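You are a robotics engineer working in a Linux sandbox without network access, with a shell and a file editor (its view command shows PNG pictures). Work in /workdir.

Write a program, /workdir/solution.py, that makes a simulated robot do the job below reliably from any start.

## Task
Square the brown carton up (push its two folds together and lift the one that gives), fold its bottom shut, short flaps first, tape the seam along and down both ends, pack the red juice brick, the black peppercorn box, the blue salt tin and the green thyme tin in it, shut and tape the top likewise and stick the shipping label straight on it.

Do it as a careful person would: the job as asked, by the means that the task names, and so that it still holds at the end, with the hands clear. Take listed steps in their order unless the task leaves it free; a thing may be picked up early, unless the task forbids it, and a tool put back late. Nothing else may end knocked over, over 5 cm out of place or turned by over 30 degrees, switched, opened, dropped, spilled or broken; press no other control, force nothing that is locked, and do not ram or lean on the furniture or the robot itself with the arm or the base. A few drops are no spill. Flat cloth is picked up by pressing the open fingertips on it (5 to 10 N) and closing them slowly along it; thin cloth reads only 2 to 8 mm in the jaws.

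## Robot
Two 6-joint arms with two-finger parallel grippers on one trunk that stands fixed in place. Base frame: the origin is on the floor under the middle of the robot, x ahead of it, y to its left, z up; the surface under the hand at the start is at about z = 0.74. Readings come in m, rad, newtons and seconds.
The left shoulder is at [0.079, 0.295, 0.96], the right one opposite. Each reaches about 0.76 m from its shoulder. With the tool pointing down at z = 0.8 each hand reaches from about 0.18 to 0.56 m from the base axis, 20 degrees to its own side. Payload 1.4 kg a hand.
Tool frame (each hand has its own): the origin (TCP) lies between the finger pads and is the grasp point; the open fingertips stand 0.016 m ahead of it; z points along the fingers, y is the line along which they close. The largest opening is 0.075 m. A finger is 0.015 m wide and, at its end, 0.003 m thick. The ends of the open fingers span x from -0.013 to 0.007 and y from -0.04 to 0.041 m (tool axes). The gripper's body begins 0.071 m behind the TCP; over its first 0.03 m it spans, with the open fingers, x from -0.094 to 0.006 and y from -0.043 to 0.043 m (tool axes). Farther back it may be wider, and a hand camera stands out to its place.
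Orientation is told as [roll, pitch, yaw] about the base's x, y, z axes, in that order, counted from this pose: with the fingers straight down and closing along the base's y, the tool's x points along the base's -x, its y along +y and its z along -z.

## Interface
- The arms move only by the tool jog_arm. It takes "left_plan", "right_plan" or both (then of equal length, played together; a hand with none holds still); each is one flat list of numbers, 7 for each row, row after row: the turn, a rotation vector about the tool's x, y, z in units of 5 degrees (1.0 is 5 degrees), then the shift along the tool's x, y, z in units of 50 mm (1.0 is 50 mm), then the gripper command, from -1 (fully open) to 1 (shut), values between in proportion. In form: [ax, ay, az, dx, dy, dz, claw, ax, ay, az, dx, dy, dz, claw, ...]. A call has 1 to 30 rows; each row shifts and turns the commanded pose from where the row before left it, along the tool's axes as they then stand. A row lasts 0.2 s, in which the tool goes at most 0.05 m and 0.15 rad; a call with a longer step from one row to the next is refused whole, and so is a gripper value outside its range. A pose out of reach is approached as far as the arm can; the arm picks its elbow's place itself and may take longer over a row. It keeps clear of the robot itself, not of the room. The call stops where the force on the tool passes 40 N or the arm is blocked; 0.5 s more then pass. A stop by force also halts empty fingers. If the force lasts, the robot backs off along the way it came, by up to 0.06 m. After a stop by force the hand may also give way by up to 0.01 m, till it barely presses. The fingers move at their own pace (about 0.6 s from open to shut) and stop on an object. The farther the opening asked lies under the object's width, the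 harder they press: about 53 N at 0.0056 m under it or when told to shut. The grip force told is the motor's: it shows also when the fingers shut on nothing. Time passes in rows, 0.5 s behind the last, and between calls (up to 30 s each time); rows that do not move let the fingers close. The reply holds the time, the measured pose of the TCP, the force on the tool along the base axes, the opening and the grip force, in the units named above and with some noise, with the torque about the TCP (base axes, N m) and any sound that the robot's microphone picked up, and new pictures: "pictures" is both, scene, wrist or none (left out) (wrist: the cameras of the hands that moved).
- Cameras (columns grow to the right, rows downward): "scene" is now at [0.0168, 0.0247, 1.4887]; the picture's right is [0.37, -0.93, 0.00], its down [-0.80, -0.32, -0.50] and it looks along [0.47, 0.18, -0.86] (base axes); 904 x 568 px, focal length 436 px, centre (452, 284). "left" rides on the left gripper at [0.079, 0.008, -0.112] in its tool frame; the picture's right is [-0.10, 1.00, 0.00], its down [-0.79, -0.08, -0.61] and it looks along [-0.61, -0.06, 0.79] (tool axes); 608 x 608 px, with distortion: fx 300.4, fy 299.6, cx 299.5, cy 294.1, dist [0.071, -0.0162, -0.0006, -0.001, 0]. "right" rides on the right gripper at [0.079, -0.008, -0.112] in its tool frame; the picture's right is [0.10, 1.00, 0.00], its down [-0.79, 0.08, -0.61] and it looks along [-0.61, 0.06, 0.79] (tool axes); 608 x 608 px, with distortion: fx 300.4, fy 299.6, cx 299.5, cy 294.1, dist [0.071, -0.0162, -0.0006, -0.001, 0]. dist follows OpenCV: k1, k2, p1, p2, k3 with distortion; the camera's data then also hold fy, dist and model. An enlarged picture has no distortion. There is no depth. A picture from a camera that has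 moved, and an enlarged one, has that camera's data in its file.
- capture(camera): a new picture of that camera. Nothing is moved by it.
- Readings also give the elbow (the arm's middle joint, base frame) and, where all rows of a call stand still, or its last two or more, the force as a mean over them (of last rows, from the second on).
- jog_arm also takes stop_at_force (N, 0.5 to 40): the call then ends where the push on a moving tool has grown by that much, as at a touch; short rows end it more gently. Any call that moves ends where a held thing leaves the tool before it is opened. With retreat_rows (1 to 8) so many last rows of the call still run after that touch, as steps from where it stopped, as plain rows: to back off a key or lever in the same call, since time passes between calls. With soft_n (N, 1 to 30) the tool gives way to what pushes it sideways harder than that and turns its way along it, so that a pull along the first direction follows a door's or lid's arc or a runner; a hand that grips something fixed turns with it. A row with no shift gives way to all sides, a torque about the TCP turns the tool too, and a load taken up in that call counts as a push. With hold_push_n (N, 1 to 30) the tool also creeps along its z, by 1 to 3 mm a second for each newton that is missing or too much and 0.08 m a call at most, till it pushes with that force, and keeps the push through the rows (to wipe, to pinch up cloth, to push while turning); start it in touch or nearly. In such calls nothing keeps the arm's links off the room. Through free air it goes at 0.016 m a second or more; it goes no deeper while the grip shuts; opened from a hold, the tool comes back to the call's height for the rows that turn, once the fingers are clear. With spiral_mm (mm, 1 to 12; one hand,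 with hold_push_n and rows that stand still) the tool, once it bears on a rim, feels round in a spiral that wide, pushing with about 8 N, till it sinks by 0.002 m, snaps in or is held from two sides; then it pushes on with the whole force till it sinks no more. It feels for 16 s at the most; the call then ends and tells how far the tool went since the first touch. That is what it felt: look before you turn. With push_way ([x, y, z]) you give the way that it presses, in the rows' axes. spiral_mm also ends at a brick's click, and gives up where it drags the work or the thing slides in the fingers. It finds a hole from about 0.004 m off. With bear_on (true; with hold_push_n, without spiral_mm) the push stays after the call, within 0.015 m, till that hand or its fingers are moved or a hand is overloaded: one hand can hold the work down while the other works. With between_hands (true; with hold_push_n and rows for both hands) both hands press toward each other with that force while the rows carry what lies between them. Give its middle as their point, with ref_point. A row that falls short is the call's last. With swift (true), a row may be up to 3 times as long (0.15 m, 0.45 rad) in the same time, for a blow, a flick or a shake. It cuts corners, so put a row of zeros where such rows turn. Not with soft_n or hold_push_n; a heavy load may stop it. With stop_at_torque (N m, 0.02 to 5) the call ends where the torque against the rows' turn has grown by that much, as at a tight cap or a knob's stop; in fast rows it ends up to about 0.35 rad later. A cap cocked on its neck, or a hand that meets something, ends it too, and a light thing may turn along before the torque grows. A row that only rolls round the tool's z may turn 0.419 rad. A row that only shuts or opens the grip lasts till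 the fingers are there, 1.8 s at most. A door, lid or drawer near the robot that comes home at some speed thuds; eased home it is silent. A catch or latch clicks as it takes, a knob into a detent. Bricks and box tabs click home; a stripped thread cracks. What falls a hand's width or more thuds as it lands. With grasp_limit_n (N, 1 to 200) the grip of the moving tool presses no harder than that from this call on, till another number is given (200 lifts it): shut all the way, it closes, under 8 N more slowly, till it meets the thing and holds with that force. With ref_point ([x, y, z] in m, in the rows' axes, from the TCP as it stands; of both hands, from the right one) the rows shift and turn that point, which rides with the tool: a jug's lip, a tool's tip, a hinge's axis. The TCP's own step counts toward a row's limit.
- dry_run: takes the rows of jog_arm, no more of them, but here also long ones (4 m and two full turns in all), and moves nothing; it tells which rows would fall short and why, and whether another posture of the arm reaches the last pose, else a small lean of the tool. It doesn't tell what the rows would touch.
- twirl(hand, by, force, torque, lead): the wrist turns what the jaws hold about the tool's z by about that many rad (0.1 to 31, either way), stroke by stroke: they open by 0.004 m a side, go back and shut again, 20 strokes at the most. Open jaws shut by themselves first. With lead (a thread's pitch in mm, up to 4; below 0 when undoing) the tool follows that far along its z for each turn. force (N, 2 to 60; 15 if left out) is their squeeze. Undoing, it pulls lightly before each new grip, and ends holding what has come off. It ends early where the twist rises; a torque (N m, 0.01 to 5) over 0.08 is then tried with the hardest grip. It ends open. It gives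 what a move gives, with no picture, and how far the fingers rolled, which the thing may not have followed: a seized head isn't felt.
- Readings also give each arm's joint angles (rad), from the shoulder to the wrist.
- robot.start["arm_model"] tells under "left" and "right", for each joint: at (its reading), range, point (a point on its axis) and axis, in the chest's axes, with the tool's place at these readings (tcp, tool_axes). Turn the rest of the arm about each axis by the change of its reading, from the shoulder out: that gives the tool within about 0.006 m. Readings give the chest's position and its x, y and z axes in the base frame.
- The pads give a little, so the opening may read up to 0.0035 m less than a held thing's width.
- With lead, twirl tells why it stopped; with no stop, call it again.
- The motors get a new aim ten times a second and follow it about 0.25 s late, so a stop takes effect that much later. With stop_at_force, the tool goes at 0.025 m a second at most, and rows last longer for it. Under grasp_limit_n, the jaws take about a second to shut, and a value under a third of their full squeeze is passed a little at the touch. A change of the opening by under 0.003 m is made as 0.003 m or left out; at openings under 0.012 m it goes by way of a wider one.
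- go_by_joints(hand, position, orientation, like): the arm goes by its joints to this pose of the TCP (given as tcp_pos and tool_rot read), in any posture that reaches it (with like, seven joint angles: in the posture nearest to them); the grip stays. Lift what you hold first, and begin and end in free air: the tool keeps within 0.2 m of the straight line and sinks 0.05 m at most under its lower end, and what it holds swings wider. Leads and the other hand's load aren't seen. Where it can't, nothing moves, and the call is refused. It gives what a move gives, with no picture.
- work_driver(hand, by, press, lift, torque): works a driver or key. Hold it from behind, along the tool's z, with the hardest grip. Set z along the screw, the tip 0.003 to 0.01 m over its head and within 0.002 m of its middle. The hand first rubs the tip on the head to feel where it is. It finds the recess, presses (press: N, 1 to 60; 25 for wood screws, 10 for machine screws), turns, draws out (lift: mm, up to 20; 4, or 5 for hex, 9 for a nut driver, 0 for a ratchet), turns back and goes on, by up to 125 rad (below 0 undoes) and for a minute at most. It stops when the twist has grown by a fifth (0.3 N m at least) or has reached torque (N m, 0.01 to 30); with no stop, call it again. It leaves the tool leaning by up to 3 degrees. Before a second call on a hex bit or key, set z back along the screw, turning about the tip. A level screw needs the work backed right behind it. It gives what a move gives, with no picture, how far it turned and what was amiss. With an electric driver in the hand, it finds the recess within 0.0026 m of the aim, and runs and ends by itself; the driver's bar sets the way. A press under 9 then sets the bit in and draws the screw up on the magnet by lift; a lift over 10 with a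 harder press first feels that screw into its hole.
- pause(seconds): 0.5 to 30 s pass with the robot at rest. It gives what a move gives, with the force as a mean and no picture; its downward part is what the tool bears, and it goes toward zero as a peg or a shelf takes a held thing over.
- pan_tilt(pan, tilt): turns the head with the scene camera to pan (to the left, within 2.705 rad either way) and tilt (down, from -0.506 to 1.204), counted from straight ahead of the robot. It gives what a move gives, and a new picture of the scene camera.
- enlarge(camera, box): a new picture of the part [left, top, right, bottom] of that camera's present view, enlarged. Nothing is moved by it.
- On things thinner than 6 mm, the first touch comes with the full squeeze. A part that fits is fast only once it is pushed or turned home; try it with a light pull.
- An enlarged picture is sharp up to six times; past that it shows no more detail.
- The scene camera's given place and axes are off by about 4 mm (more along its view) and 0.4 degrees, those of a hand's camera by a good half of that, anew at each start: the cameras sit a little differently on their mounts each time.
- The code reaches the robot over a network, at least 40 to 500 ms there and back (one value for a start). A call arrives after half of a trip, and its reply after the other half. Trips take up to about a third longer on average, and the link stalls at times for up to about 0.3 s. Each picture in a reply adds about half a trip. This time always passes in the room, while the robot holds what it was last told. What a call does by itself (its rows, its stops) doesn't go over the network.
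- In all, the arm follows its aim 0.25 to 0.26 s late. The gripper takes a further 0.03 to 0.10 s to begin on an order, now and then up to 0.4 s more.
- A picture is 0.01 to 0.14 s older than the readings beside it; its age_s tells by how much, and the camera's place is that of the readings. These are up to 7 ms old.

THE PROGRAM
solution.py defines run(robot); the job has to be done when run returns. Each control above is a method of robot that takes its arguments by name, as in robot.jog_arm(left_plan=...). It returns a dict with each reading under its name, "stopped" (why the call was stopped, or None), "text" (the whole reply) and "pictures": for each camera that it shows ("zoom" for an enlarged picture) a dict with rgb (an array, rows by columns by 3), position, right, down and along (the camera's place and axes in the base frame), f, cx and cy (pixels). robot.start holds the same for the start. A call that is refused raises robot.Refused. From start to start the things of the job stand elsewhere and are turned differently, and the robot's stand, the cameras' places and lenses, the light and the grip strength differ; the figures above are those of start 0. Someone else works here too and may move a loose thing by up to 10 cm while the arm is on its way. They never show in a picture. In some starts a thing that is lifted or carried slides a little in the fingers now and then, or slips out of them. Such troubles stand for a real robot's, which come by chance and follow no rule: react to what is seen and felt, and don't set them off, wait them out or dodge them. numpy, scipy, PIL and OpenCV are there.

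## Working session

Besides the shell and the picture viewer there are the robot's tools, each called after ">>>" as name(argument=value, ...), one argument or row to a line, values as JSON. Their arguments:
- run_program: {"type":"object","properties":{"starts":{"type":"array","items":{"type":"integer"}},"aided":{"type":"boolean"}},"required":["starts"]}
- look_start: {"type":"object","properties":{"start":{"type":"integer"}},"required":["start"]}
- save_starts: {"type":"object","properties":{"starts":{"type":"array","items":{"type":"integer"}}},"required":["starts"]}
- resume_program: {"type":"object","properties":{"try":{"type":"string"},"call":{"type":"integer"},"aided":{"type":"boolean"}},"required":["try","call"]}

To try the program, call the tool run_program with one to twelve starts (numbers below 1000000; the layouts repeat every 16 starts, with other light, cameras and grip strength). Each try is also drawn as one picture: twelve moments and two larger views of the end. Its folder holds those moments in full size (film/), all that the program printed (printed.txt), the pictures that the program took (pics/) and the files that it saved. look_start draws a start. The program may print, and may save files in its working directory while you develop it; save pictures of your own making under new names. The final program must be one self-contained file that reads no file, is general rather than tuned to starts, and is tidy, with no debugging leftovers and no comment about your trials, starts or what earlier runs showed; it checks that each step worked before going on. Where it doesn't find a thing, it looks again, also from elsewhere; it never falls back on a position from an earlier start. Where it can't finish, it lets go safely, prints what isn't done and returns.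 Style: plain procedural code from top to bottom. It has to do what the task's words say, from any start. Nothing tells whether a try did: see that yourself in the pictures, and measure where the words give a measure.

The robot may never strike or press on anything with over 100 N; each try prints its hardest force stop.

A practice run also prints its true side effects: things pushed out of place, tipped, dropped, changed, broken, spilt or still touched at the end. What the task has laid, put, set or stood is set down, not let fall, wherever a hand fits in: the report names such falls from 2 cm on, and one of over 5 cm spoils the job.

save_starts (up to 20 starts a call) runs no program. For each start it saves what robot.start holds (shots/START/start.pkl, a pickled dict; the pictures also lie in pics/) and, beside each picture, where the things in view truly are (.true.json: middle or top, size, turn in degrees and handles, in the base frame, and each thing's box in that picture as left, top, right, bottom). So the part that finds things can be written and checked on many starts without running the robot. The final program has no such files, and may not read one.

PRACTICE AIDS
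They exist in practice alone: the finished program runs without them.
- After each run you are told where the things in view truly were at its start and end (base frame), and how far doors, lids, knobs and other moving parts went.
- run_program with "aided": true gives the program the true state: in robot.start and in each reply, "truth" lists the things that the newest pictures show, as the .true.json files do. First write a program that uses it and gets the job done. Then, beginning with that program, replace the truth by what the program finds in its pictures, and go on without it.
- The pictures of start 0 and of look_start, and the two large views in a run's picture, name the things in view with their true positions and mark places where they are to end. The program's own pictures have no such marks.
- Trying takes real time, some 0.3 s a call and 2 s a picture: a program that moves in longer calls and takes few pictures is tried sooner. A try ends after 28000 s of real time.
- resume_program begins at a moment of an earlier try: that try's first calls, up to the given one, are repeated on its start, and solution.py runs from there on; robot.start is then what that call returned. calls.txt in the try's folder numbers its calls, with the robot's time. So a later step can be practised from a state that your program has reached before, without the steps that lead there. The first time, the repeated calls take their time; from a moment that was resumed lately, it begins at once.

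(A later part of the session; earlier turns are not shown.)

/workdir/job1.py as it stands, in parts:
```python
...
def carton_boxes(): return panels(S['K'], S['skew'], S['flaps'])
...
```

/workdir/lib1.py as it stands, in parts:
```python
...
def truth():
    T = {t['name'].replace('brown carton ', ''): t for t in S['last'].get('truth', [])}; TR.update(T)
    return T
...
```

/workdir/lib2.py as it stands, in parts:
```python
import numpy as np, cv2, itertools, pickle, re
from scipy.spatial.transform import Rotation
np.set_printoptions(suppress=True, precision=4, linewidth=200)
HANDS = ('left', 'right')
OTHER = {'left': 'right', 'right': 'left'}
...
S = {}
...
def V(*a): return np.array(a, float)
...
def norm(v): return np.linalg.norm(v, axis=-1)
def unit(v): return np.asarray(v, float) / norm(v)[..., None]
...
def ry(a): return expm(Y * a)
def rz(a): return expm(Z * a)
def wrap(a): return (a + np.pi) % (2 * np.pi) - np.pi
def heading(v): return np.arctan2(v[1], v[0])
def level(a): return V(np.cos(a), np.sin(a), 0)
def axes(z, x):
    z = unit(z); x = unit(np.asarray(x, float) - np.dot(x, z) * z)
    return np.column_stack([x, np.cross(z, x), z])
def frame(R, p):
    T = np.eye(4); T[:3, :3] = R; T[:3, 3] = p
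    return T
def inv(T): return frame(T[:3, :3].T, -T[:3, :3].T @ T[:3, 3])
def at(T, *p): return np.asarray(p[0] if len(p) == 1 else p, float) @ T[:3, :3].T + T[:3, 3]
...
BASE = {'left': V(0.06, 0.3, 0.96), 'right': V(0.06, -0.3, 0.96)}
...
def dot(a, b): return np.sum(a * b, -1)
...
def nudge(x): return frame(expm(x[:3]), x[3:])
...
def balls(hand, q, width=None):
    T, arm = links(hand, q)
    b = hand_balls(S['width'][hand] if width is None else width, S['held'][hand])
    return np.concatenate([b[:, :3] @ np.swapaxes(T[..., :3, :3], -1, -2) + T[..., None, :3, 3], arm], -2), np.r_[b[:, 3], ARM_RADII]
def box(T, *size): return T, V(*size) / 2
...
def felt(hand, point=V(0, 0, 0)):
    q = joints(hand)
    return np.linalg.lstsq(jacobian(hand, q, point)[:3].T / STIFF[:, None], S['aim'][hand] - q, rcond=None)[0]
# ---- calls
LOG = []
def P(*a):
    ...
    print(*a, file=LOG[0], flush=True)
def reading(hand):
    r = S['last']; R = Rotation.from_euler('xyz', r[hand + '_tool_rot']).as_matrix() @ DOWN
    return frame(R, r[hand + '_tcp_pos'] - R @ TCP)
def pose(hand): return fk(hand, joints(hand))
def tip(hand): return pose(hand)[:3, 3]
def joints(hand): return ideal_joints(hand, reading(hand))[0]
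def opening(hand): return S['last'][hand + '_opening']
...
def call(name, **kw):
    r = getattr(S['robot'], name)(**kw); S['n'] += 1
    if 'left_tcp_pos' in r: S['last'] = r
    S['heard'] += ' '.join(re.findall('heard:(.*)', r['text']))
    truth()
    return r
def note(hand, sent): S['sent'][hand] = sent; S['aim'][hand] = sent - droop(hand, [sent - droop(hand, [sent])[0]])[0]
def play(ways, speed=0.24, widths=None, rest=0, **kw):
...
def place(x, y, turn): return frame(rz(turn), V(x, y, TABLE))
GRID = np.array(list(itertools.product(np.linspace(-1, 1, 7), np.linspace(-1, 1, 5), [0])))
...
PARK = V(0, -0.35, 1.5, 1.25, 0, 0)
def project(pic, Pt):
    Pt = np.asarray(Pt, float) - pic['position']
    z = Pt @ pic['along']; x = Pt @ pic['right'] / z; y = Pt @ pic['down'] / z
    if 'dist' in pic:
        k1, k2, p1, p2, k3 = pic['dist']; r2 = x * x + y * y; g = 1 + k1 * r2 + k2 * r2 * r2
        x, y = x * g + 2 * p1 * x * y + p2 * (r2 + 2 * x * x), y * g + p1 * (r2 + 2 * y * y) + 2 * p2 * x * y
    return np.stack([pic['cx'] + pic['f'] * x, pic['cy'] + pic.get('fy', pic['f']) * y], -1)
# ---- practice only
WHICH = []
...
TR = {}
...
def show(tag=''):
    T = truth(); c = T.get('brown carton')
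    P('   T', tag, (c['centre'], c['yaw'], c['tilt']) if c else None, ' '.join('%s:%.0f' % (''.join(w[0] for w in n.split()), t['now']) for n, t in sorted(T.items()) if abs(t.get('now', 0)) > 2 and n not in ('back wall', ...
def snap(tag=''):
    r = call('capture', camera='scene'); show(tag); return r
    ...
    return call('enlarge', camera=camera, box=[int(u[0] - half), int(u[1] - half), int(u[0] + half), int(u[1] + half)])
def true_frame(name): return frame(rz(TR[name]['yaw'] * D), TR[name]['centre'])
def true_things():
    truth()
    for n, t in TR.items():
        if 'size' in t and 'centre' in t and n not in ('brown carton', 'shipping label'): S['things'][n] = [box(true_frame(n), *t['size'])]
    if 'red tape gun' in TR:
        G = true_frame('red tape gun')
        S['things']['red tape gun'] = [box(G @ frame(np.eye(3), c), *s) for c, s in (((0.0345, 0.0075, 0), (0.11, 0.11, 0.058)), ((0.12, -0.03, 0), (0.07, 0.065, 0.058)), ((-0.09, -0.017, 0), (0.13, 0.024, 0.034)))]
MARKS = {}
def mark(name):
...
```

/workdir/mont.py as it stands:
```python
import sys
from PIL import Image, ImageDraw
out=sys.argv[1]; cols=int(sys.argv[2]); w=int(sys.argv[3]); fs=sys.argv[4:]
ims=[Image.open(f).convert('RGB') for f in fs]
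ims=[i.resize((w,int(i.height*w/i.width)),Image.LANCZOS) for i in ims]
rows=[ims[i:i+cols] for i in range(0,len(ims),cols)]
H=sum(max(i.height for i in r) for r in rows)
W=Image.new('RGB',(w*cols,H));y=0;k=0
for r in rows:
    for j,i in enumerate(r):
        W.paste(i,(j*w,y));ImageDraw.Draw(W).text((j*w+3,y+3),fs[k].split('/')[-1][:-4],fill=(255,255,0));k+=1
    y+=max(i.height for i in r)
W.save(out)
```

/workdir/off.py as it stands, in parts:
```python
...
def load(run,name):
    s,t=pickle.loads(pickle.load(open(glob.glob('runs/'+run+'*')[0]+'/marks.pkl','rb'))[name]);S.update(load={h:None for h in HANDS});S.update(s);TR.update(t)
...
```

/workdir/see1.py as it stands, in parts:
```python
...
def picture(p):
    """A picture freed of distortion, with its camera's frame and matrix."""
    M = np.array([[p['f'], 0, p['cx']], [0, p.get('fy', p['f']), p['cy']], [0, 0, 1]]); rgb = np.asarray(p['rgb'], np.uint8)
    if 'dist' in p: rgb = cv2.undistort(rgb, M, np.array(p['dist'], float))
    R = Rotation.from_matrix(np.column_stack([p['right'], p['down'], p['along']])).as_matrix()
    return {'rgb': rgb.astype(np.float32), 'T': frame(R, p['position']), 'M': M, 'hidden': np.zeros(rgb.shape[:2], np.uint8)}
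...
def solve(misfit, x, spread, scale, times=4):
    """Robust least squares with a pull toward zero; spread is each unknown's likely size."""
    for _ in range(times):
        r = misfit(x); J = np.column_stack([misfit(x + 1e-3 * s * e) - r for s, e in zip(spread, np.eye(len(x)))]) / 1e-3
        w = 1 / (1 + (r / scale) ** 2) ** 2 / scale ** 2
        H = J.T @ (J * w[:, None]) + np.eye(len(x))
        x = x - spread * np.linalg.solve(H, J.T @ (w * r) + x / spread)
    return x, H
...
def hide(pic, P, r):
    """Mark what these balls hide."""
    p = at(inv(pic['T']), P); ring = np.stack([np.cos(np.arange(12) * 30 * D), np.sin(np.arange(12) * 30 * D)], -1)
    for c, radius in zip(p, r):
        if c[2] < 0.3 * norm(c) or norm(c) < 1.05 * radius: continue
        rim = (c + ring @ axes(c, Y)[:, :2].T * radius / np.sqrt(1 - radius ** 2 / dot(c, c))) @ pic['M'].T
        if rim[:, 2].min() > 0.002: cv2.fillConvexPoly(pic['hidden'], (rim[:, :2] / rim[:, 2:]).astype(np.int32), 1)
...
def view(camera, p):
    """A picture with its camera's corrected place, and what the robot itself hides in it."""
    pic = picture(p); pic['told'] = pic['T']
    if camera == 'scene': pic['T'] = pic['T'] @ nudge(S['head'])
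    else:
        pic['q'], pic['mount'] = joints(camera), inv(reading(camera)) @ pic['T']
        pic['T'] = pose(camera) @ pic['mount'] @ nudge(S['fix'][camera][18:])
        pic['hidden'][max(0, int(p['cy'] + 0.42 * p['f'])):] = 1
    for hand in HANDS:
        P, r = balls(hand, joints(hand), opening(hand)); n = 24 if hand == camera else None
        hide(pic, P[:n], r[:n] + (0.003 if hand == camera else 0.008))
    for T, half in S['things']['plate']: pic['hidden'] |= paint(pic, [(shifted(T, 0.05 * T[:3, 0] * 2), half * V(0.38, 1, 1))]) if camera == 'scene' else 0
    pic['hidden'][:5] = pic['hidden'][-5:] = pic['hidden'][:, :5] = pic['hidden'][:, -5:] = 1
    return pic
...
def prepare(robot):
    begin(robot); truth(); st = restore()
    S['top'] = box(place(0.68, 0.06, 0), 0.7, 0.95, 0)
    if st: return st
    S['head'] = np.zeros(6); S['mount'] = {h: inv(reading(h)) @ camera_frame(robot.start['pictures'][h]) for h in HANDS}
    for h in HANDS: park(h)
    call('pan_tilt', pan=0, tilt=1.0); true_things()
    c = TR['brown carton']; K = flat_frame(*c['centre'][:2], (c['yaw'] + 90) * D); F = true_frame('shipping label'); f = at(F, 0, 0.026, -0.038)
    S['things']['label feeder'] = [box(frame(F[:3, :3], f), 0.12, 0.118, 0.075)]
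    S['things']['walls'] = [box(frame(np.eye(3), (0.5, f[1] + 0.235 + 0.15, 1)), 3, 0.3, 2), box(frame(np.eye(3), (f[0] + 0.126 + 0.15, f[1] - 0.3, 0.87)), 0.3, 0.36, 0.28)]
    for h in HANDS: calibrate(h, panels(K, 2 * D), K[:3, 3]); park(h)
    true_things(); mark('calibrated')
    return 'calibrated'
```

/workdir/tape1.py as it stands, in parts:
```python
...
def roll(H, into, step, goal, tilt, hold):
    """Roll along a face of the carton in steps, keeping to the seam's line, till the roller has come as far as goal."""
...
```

View /workdir/v/a.png

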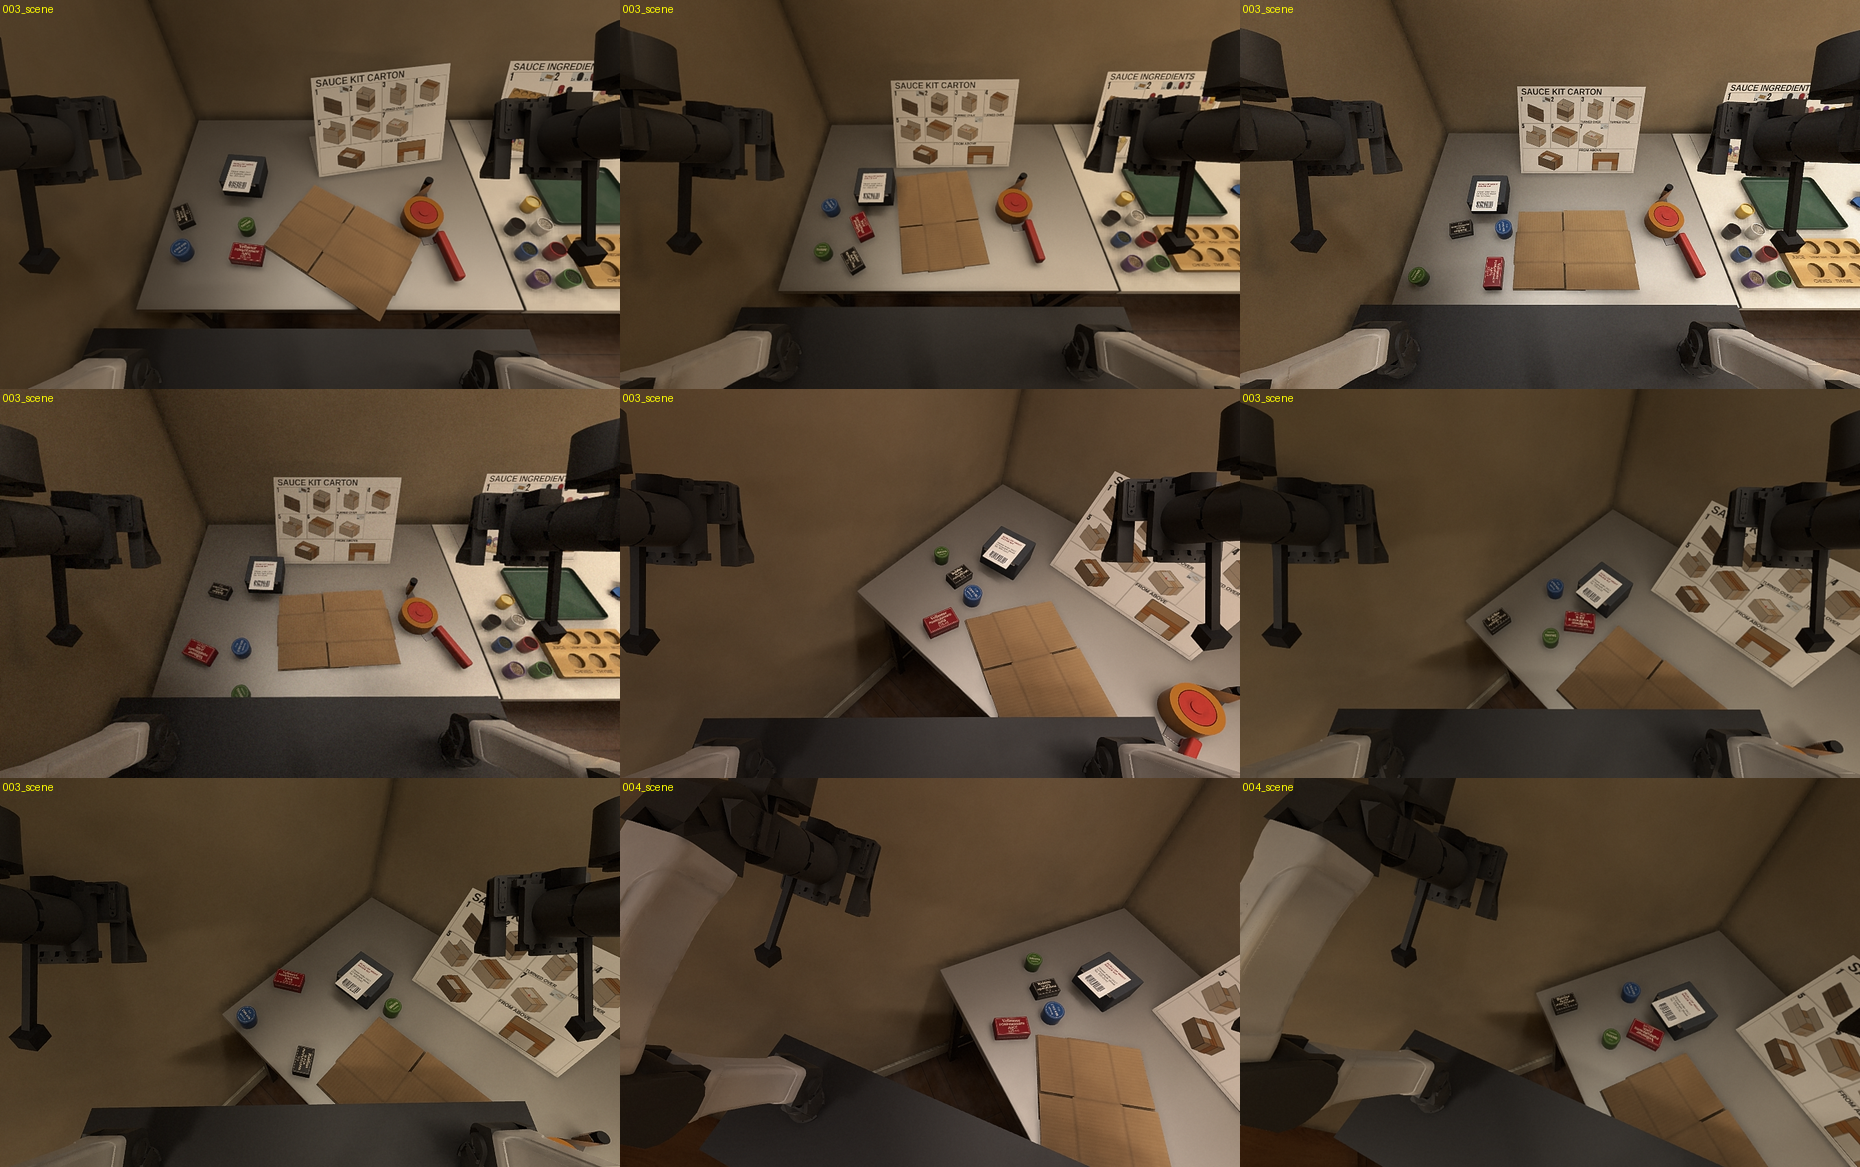

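```bash
cd /workdir; ls -l --time-style=full-iso runs/077*/ runs/078*/ runs/076*/ | grep -E 'log|film.png|solution|calls' | cut -c30-; ls -l --time-style=full-iso runs/007_start{0,1,2,5,11}/film.png | cut -c30-; python - <<'EOF'
import json,pickle,glob
for i in range(16):
    T={}
    for f in glob.glob(f'shots/{i}/pics/*.true.json'):
        for t in json.load(open(f))['things']: T[t['name']]=t
    s=pickle.load(open(f'shots/{i}/start.pkl','rb'))
    print(i,s['chest position'],np.round(s['chest axes'],3).tolist() if 0 else '',s['pictures']['scene']['f'],s['pictures']['scene']['position'],[ (n[:8],t['centre'][2]) for n,t in T.items() if n in('red juice brick','shipping label')],T.get('leaflet'),T.get('label feeder',{}).get('size'))
EOF
```

```text
654 1970-01-01 00:00:00.000000000 +0000 calls.txt
346 1970-01-01 00:00:00.000000000 +0000 film.png
793 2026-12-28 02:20:17.165117190 +0000 log.txt
790 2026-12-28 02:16:26.111086658 +0000 solution.py
194 1970-01-01 00:00:00.000000000 +0000 calls.txt
023 1970-01-01 00:00:00.000000000 +0000 film.png
865 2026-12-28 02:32:27.965148014 +0000 log.txt
109 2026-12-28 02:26:40.422664967 +0000 solution.py
971 1970-01-01 00:00:00.000000000 +0000 calls.txt
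717 1970-01-01 00:00:00.000000000 +0000 film.png
469 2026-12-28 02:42:06.813172429 +0000 log.txt
712 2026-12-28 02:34:41.244162387 +0000 solution.py
644 1970-01-01 00:00:00.000000000 +0000 runs/007_start0/film.png
566 1970-01-01 00:00:00.000000000 +0000 runs/007_start1/film.png
752 1970-01-01 00:00:00.000000000 +0000 runs/007_start11/film.png
611 1970-01-01 00:00:00.000000000 +0000 runs/007_start2/film.png
204 1970-01-01 00:00:00.000000000 +0000 runs/007_start5/film.png
0 [0.0, -0.0, 0.9597]  435.6 [0.0168 0.0247 1.4887] [('red juic', 0.758), ('shipping', 0.815)] None None
1 [-0.0, 0.0, 0.9602]  367.3 [0.0118 0.0329 1.4877] [('red juic', 0.758), ('shipping', 0.815)] None [0.12, 0.118, 0.075]
2 [0.0001, -0.0001, 0.9599]  457.6 [ 0.0193 -0.0152  1.4883] [('red juic', 0.758), ('shipping', 0.815)] None [0.12, 0.118, 0.075]
3 [0.0, -0.0001, 0.9603]  385.7 [0.0181 0.0187 1.488 ] [('red juic', 0.758), ('shipping', 0.815)] None None
4 [0.0001, -0.0001, 0.9598]  376.9 [0.0123 0.0155 1.4821] [('red juic', 0.758), ('shipping', 0.815)] None [0.12, 0.118, 0.075]
5 [-0.0001, 0.0001, 0.9601]  378.2 [0.0172 0.0197 1.4874] [('red juic', 0.758), ('shipping', 0.815)] None [0.12, 0.118, 0.075]
6 [-0.0001, 0.0002, 0.9602]  412.8 [0.0248 0.0178 1.4949] [('red juic', 0.758), ('shipping', 0.815)] None None
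7 [-0.0002, 0.0003, 0.96]  379.0 [0.0162 0.0085 1.4843] [('red juic', 0.758), ('shipping', 0.815)] None [0.12, 0.118, 0.075]
8 [-0.0002, -0.0, 0.96]  420.0 [ 0.0156 -0.0075  1.4836] [('red juic', 0.758), ('shipping', 0.815)] None [0.12, 0.118, 0.075]
9 [0.0001, 0.0002, 0.9599]  431.2 [ 0.0152 -0.0119  1.4838] [('red juic', 0.758), ('shipping', 0.815)] {'name': 'leaflet', 'centre': [0.455, -0.533, 0.873], 'size': [0.42, 0.193, 0.265], 'yaw': -135.0, 'tilt': 0, 'foot_top_z': [0.74, 1.005], 'box': [-24, 314, 102, 540]} [0.12, 0.118, 0.075]
10 [0.0, -0.0, 0.9599]  394.1 [0.0121 0.0266 1.4853] [('red juic', 0.758), ('shipping', 0.815)] None [0.12, 0.118, 0.075]
11 [-0.0, -0.0001, 0.9599]  408.6 [0.0189 0.0261 1.4912] [('red juic', 0.758), ('shipping', 0.815)] None [0.12, 0.118, 0.075]
12 [-0.0, -0.0001, 0.9598]  459.3 [0.0194 0.0209 1.4898] [('red juic', 0.758), ('shipping', 0.815)] None [0.12, 0.118, 0.075]
13 [-0.0001, 0.0001, 0.9601]  348.4 [0.0175 0.0209 1.488 ] [('red juic', 0.758), ('shipping', 0.815)] None [0.12, 0.118, 0.075]
14 [-0.0001, 0.0001, 0.9599]  344.5 [ 0.0342 -0.0044  1.5051] [('red juic', 0.758), ('shipping', 0.815)] None [0.12, 0.118, 0.075]
15 [0.0, -0.0, 0.9601]  439.7 [0.0217 0.0243 1.4936] [('red juic', 0.758), ('shipping', 0.815)] None [0.12, 0.118, 0.075]
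```

```bash
cd /workdir; mkdir -p old src; mv x[1-9].py x1[0-5].py t[1-9].py lib0.py lib1.py kin.py body.py old/ 2>/dev/null; cat dv.py | head -14; cat runs/007_start0/pics/003_scene.json; python - <<'EOF'
import pickle
L=pickle.load(open('runs/007_start5/truth.pkl','rb'))
for t in L[0][:30]: print(t) if t['name'] in('red tape gun','brown carton','label feeder','shipping label') else 0
EOF
python mont.py v/a.png 2 900 runs/003_start5/pics/00[567]_zoom.png runs/003_start5/pics/012_scene.png
```

```text
import json,glob,sys
exec(open('/workdir/lib2.py').read())
def load(f):
    p=json.load(open(f[:-4]+'.json'))
    p={k:(np.array(v) if isinstance(v,list) else v) for k,v in p.items()}
    p['rgb']=cv2.imread(f)[:,:,::-1].copy(); return p
def ray(pic,uv):
    uv=np.asarray(uv,float)
    x=(uv[...,0]-pic['cx'])/pic['f'];y=(uv[...,1]-pic['cy'])/pic.get('fy',pic['f'])
    if 'dist' in pic:
        xy=cv2.undistortPoints(np.stack([x,y],-1).reshape(-1,1,2),np.eye(3),np.array(pic['dist'],float)).reshape(uv.shape);x,y=xy[...,0],xy[...,1]
    return pic['along']+x[...,None]*pic['right']+y[...,None]*pic['down']
def onplane(pic,uv,z):
    d=ray(pic,uv);return pic['position']+d*((z-pic['position'][2])/d[...,2])[...,None]
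{"position": [0.0274, -0.0, 1.4953], "right": [0.0, -1.0, 0.0], "down": [-0.8135, 0.0, -0.5816], "along": [0.5816, 0.0, -0.8135], "f": 435.6, "cx": 452.0, "cy": 284.0, "age_s": 0.033}{'name': 'shipping label', 'centre': [0.5, 0.2, 0.815], 'size': [0.076, 0.114, 0.0], 'yaw': -90.0, 'tilt': 0, 'foot_top_z': [0.814, 0.816]}
{'name': 'red tape gun', 'centre': [0.404, -0.381, 0.769], 'size': [0.307, 0.125, 0.058], 'yaw': 10.0, 'tilt': 0, 'foot_top_z': [0.74, 0.798], 'handles': [[0.315, -0.414, 0.769]]}
{'name': 'label feeder', 'centre': [0.526, 0.2, 0.777], 'size': [0.12, 0.118, 0.075], 'yaw': -90.0, 'tilt': 0, 'foot_top_z': [0.74, 0.815]}
```

View /workdir/v/a.png

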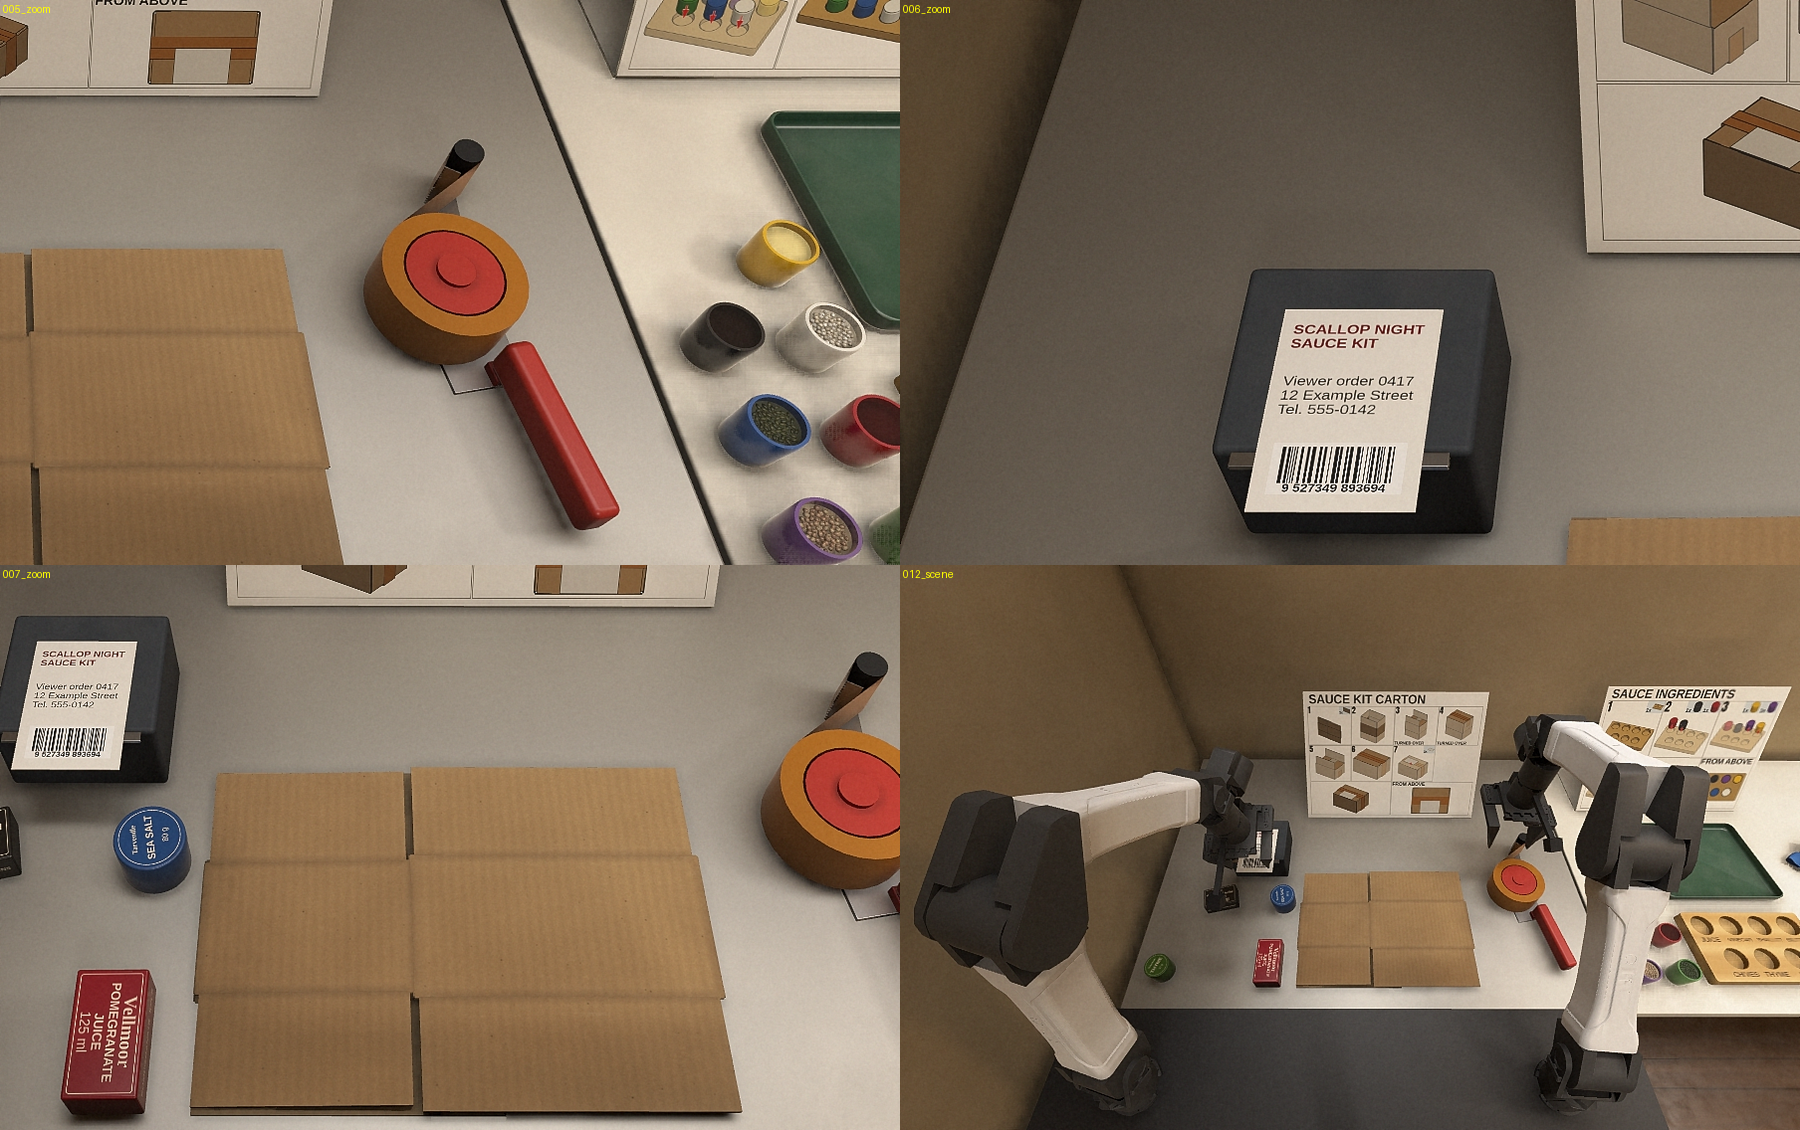

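```bash
cd /workdir; python - <<'EOF'
s=open('lib2.py').read()
a=s[:s.index("def project(pic, Pt)")]
a=a.replace("import numpy as np, cv2, itertools, pickle, re\nfrom scipy.spatial.transform import Rotation\nnp.set_printoptions(suppress=True, precision=4, linewidth=200)\n","import itertools\nimport re\nimport cv2\nimport numpy as np\nfrom scipy.spatial.transform import Rotation\n")
a=a[:a.index("LOG = []")]+a[a.index("def reading(hand)"):]
a=a.replace("    truth()\n    return r","    truth()  # dev\n    return r")
open('src/a_arm.py','w').write(a)
d=s[s.index("# ---- practice only"):]
d=d[:d.index("def snap(")]+d[d.index("def true_frame"):d.index("def true_things")]+d[d.index("MARKS = {}"):]
d+='''import pickle
np.set_printoptions(suppress=True, precision=4, linewidth=200)
LOG = []
def P(*a):
    if not LOG: LOG.append(open('log.txt', 'w'))
    print(*a, file=LOG[0], flush=True)
def loc(C,tag):
    show(tag);P('      ',*['%s %s %s'%(h[0],np.round(at(inv(C),tip(h)),3),np.round(C[:3,:3].T@felt(h),1)) for h in HANDS])
def draw(pic,solids,name):
    im=np.ascontiguousarray(pic['rgb'].astype(np.uint8)[:,:,::-1]);im[pic['hidden']>0,0]=140
    for group in solids:
        for u in outline(pic,group)[3]: cv2.circle(im,tuple(int(a) for a in u),1,(255,255,0),-1)
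    cv2.imwrite(name,im)
def report(tag,pic=None):
    T,h=S['things']['carton'][0];c=truth().get('brown carton')
    P('  ==',tag,'front wall err',c and np.round((T[:3,3]-c['centre'])*1e3),'K',np.round(S['K'][:3,3],3),'long axis %.1f skew %.1f'%(heading(S['K'][:3,0])/D,S['skew']/D),np.round(S['flaps']/D).astype(int).tolist());show()
    if pic is not None: draw(pic,[solids(carton_boxes())],'fit_%03d.jpg'%S['n'])
def versus(name,T,true=None):
    t=TR.get(true or name)
    P('  found',name,np.round(T[:3,3],3),round(heading(T[:3,0])/D,1),t and ('err',np.round((T[:3,3]-t['centre'])*1e3),round(wrap(heading(T[:3,0])-t['yaw']*D)/D,1)))
'''
open('src/z_dev.py','w').write(d)
EOF
cat > src/b_see.py <<'EOF'
# ---- pictures
CORNERS = np.array(list(itertools.product((-1, 1), repeat=3)), float)
CYLINDER = np.array([level(a * D) + z * Z for a in range(0, 360, 20) for z in (-1, 1)])
HUES = {'brown': V(1, 0, -1), 'grey': V(-1, 0, 1), 'red': V(1, -1, 0), 'green': V(-1, 2, -1) / 2, 'blue': V(-1, 0, 1)}
def solids(boxes, form=CORNERS): return [(T, form * half) for T, half in boxes]
def camera_frame(p): return frame(Rotation.from_matrix(np.column_stack([p['right'], p['down'], p['along']])).as_matrix(), p['position'])
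def picture(p):
    """A picture freed of distortion, with its camera's frame and matrix."""
    M = np.array([[p['f'], 0, p['cx']], [0, p.get('fy', p['f']), p['cy']], [0, 0, 1]]); rgb = np.asarray(p['rgb'], np.uint8)
    if 'dist' in p: rgb = cv2.undistort(rgb, M, np.array(p['dist'], float))
    return {'rgb': rgb.astype(np.float32), 'T': camera_frame(p), 'M': M, 'hidden': np.zeros(rgb.shape[:2], np.uint8)}
def pixel(pic, P, T=None):
    p = at(inv(pic['T'] if T is None else T), P) @ pic['M'].T
    return p[..., :2] / np.maximum(p[..., 2:], 1e-3)
def sample(image, uv, border=0):
    uv = np.asarray(np.clip(uv, -1e4, 1e4), np.float32); flat = uv.reshape(len(uv), -1, 2)
    return cv2.remap(image, flat[..., 0], flat[..., 1], cv2.INTER_LINEAR, borderValue=border).reshape(uv.shape[:-1] + image.shape[2:])
def paint(pic, bodies):
    """The mask of what these convex bodies cover."""
    mask = np.zeros(pic['hidden'].shape, np.uint8)
    for T, points in bodies:
        P = at(T, points); P = P[at(inv(pic['T']), P)[:, 2] > 0.01]
        if len(P): cv2.fillConvexPoly(mask, cv2.convexHull(np.clip(pixel(pic, P) * 8, -1e5, 1e5).astype(np.int32)), 1, shift=3)
    return mask
def hide(pic, P, r):
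    """Mark what these balls hide."""
    for c, radius in zip(at(inv(pic['T']), P), r):
        if c[2] < 0.3 * norm(c) or norm(c) < 1.05 * radius: continue
        rim = (c + CYLINDER[::2, :2] @ axes(c, Y)[:, :2].T * radius / np.sqrt(1 - radius ** 2 / dot(c, c))) @ pic['M'].T
        if rim[:, 2].min() > 0.002: cv2.fillConvexPoly(pic['hidden'], (rim[:, :2] / rim[:, 2:]).astype(np.int32), 1)
def view(camera, p):
    """A picture with its camera's corrected place, and what the robot itself hides in it."""
    pic = picture(p); pic['told'] = pic['T']
    if camera == 'scene': pic['T'] = pic['T'] @ nudge(S['head'])
    else:
        pic['q'] = joints(camera); pic['T'] = pose(camera) @ inv(reading(camera)) @ pic['T'] @ nudge(S['fix'][camera][18:])
        pic['hidden'][max(0, int(p['cy'] + 0.42 * p['f'])):] = 1
    for hand in HANDS:
        P, r = balls(hand, joints(hand), opening(hand)); n = 24 if hand == camera else None
        hide(pic, P[:n], r[:n] + (0.003 if hand == camera else 0.008))
        if hand != camera: hide(pic, BASE[hand] + np.outer((-0.04, 0.02, 0.08), Z), [0.055] * 3)
    for T, half in S['things']['plate']: pic['hidden'] |= paint(pic, [(T, GRID * (half + 0.004) + z * half * Z) for z in (-1, 1)])
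    pic['hidden'][:5] = pic['hidden'][-5:] = pic['hidden'][:, :5] = pic['hidden'][:, -5:] = 1
    return pic
def look(camera): return view(camera, call('capture', camera=camera)['pictures'][camera])
def turn_head(pan, tilt=1.0):
    pic = view('scene', call('pan_tilt', pan=pan, tilt=tilt)['pictures']['scene']); S['eye'] = {k: pic[k] for k in ('T', 'M')}
    return pic
def close_up(point, half):
    """A picture from the head, enlarged to this many metres round the point."""
    size = V(*S['size']); r = half * S['eye']['M'][0, 0] / norm(point - S['eye']['T'][:3, 3]); r = size * min(r / size[1], 0.5)
    u = np.clip(pixel(S['eye'], point), r, size - r)
    return view('scene', call('enlarge', camera='scene', box=[int(a) for a in np.r_[u - r, u + r]])['pictures']['zoom'])
def tone(pic, name):
    """How strongly each pixel shows this colour."""
    if name not in pic:
        c = cv2.GaussianBlur(pic['rgb'], (0, 0), 0.8); total = c.sum(-1) + 30; chroma = np.ptp(c, axis=-1) / total
        pic[name] = np.float32(c @ HUES[name] / total if name in HUES else 0.15 * np.log(total) * (1 if name == 'white' else -1) - 0.5 * chroma * (name == 'black'))
    return pic[name]
def outline(pic, bodies, step=4):
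    """Points on the bodies' common outline: whose they are, where on it, the outward direction in the picture, and their pixels."""
    whose, local, normal, uv = [], [], [], []
    for k, (T, points) in enumerate(bodies):
        c = pixel(pic, at(T, points)); ring = cv2.convexHull(c.astype(np.float32), returnPoints=False)[:, 0]
        for i, j in zip(ring, np.roll(ring, -1)):
            n = min(int(norm(c[j] - c[i]) / step + 0.5), 150)
            if not n: continue
            p = points[i] + (points[j] - points[i]) * ((np.arange(n) + 0.5) / n)[:, None]
            whose += [k] * n; local.append(p); uv.append(pixel(pic, at(T, p))); normal += [unit((c[j] - c[i])[::-1] * (1, -1))] * n
    if not whose: return np.zeros(0, int), np.zeros((0, 3)), np.zeros((0, 2)), np.zeros((0, 2))
    whose, local, normal, uv = np.array(whose), np.vstack(local), np.array(normal), np.vstack(uv)
    mask = paint(pic, bodies).astype(np.float32)
    free = (sample(mask, uv + 2 * normal) + sample(mask, uv + 6 * normal) < 0.3) & (sample(mask, uv - 4 * normal) > 0.5)
    return whose[free], local[free], normal[free], uv[free]
def edges(pic, image, uv, normal, reach):
    """Where, along each normal, the image steps down; by how much; and whether that line is in plain view."""
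    w = max(2, reach // 4); t = np.arange(-reach - w, reach + w + 1.0)
    lines = uv[:, None] + t[:, None] * normal[:, None]
    run = np.cumsum(sample(image, lines), 1)
    fall = (2 * run[:, w:-w] - run[:, :-2 * w] - run[:, 2 * w:]) / w
    i = (fall * np.exp(-0.3 * (t[w:-w] / reach) ** 2))[:, 1:-1].argmax(1) + 1; k = np.arange(len(uv))
    a, b, c = fall[k, i - 1], fall[k, i], fall[k, i + 1]
    off = t[w + i] + 0.5 + np.clip(0.5 * (a - c) / np.minimum(a - 2 * b + c, -1e-6), -1, 1)
    return off, b, sample(pic['hidden'].astype(np.float32), lines, 1).max(1) < 0.5
def solve(misfit, x, spread, scale, times=3):
    """Robust least squares with a pull toward zero; spread is each unknown's likely size."""
    for _ in range(times):
        r = misfit(x); J = np.column_stack([misfit(x + 1e-3 * s * e) - r for s, e in zip(spread, np.eye(len(x)))]) / 1e-3
        w = 1 / (1 + (r / scale) ** 2) ** 2 / scale ** 2
        x = x - spread * np.linalg.solve(J.T @ (J * w[:, None]) + np.eye(len(x)), J.T @ (w * r) + x / spread)
    return x
def fit_outline(pics, colour, shape, x, spread, reaches, camera=lambda x, pic: pic['T']):
    """Fit the unknowns x so that the outline of the bodies shape(x) lies on the edges of this colour; gives the share of it that does."""
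    for reach in reaches:
        seen, bodies, count = [], shape(x), 0
        for pic in pics:
            image = tone(pic, colour); moved = dict(pic, T=camera(x, pic)); whose, local, normal, uv = outline(moved, bodies)
            if not len(uv): continue
            off, fall, clear = edges(pic, image, uv, normal, reach); ok = clear & (fall > 0.03); count += clear.sum()
            seen.append((pic, whose[ok], local[ok], normal[ok], dot(uv[ok], normal[ok]) + off[ok]))
        if count < 12: return x, 0
        def misfit(x):
            T = np.array([b[0] for b in shape(x)])
            return np.concatenate([dot(pixel(pic, (T[k, :3, :3] @ p[..., None])[..., 0] + T[k, :3, 3], camera(x, pic)), n) - goal for pic, k, p, n, goal in seen])
        x = solve(misfit, x, spread, reach / 2.5)
    return x, (np.abs(misfit(x)) < reach / 2.5).sum() / count
def slid(T, x):
    """A frame turned about the upright through its origin by x[2], and shifted by x[0] and x[1]."""
    return frame(rz(x[2]) @ T[:3, :3], T[:3, 3] + V(x[0], x[1], 0))
def scan(pics, colour, floor, plates, spots, turns, margin):
    """The few frames, at these spots and turns, in which this colour best steps down across the rims of these plates."""
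    rim = GRID[np.abs(GRID).max(1) > 0.99]; inner, outer = [np.vstack([at(T, rim * np.maximum(half + m, half / 4)) for T, half in plates]) for m in (-margin, margin)]
    score = np.zeros((len(turns), len(spots)))
    for pic in pics:
        image = np.where(pic['hidden'], np.nan, np.maximum(cv2.GaussianBlur(tone(pic, colour), (0, 0), 1.5), floor)).astype(np.float32)
        for k, turn in enumerate(turns):
            a, b = [sample(image, pixel(pic, spots[:, None] + P @ rz(turn).T), np.nan) for P in (inner, outer)]
            score[k] += np.nan_to_num(np.clip(a - b, -0.05, 0.2)).mean(1)
    best = []
    for _ in range(3):
        k, i = np.unravel_index(score.argmax(), score.shape); best.append(frame(rz(turns[k]), spots[i])); score[:, norm(spots - spots[i]) < 3 * margin] = -1
    return best
def refine(pics, colour, bodies, T, slack):
    """The frame near T in which the outline of these bodies fits the pictures, and the share of it that does."""
    pixels = max(pic['M'][0, 0] / norm(pic['T'][:3, 3] - T[:3, 3]) for pic in pics); size = max(norm(at(B, points)).max() for B, points in bodies)
    x, share = fit_outline(pics, colour, lambda x: [(slid(T, x) @ B, points) for B, points in bodies], np.zeros(3), V(slack, slack, slack / size) * 2, np.geomspace(max(slack * pixels, 6), 4, 4).astype(int))
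    return slid(T, x), share
def spread_over(T, half, step):
    """Points that cover this level rectangle."""
    return at(T, np.array(list(itertools.product(np.arange(-half[0], half[0], step), np.arange(-half[1], half[1], step), [0]))))
EOF
cat > t1.py <<'EOF'
import json,glob,time,sys
for f in ('src/a_arm.py','src/b_see.py','src/z_dev.py'): exec(open(f).read())
def P(*a): print(*a)
def loadp(f):
    p=json.load(open(f[:-4]+'.json'));p={k:(np.array(v) if isinstance(v,list) else v) for k,v in p.items()};p['rgb']=cv2.imread(f)[:,:,::-1].copy();return picture(p)
I=np.eye(4);up=lambda *p:frame(np.eye(3),p)
if __name__=='__main__':
  # leaflet, table and gun shapes
  pics=[loadp('runs/003_start5/pics/004_zoom.png')]
  def shape(x): return solids([box(place(0.65+x[0],-0.13+x[1],x[2])@frame(ry(-70*D+x[3]),0*Z)@up((0.28+x[4])/2,0,0),0.28+x[4],0.42+x[5],0.003)])
  for y in (-0.05,0,0.05,0.08):
    x,s=fit_outline(pics,'white',shape,V(0,y,0,0,0,0),V(.05,.05,.1,.1,.02,.02),(60,40,20,10,5));print(x,s)
  draw(pics[0],[shape(x)],'v/a.png')
  pics=[loadp('runs/003_start5/pics/005_zoom.png')];G=frame(rz(10*D),(0.404,-0.381,0.769))
  def shape(x): return solids([box(G@up(0.0345+x[0],0.0075+x[1],0.027),0.07+x[2],0.07+x[2],0.001)],CYLINDER)+solids([box(G@up(-0.09+x[3],-0.017+x[4],x[8]),0.128+x[5],0.022+x[6],0.034+x[7])])
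  x,s=fit_outline(pics,'red',shape,np.zeros(9),V(*[.01]*8,0.0001),(20,10,5,4));print(x,s)
  draw(pics[0],[shape(x)],'v/b.png')
  pics=[loadp('runs/007_start%d/pics/00%d_scene.png'%(6,k)) for k in (2,3,4)]
  def shape(x): return solids([box(place(0.68+x[0],0.06+x[1],x[2])@up(0,0,-0.012),0.7+x[3],0.95,0.024)])
  x,s=fit_outline(pics,'grey',shape,np.zeros(4),V(.03,.03,.1,.03),(20,10,5,4));print(x,s)
  draw(pics[1],[shape(x)],'v/c.png')
EOF
python t1.py; python mont.py v/a.png 3 640 v/a.png v/b.png v/c.png
```

```text
[ 0.0302 -0.0585  0.0017  0.0603  0.0124  0.    ] 0.09975669099756691
[ 0.0031  0.0281 -0.0057  0.1691  0.0314  0.    ] 0.978125
[ 0.003   0.0281 -0.0066  0.1704  0.      0.    ] 0.5590062111801242
[ 0.0031  0.028  -0.0055  0.169   0.0318  0.    ] 0.978125
[0.006  0.0011 0.     0.0088 0.002  0.     0.     0.     0.    ] 0.531578947368421
[-0.     -0.0063 -0.0008  0.    ] 0.718296224588577
```

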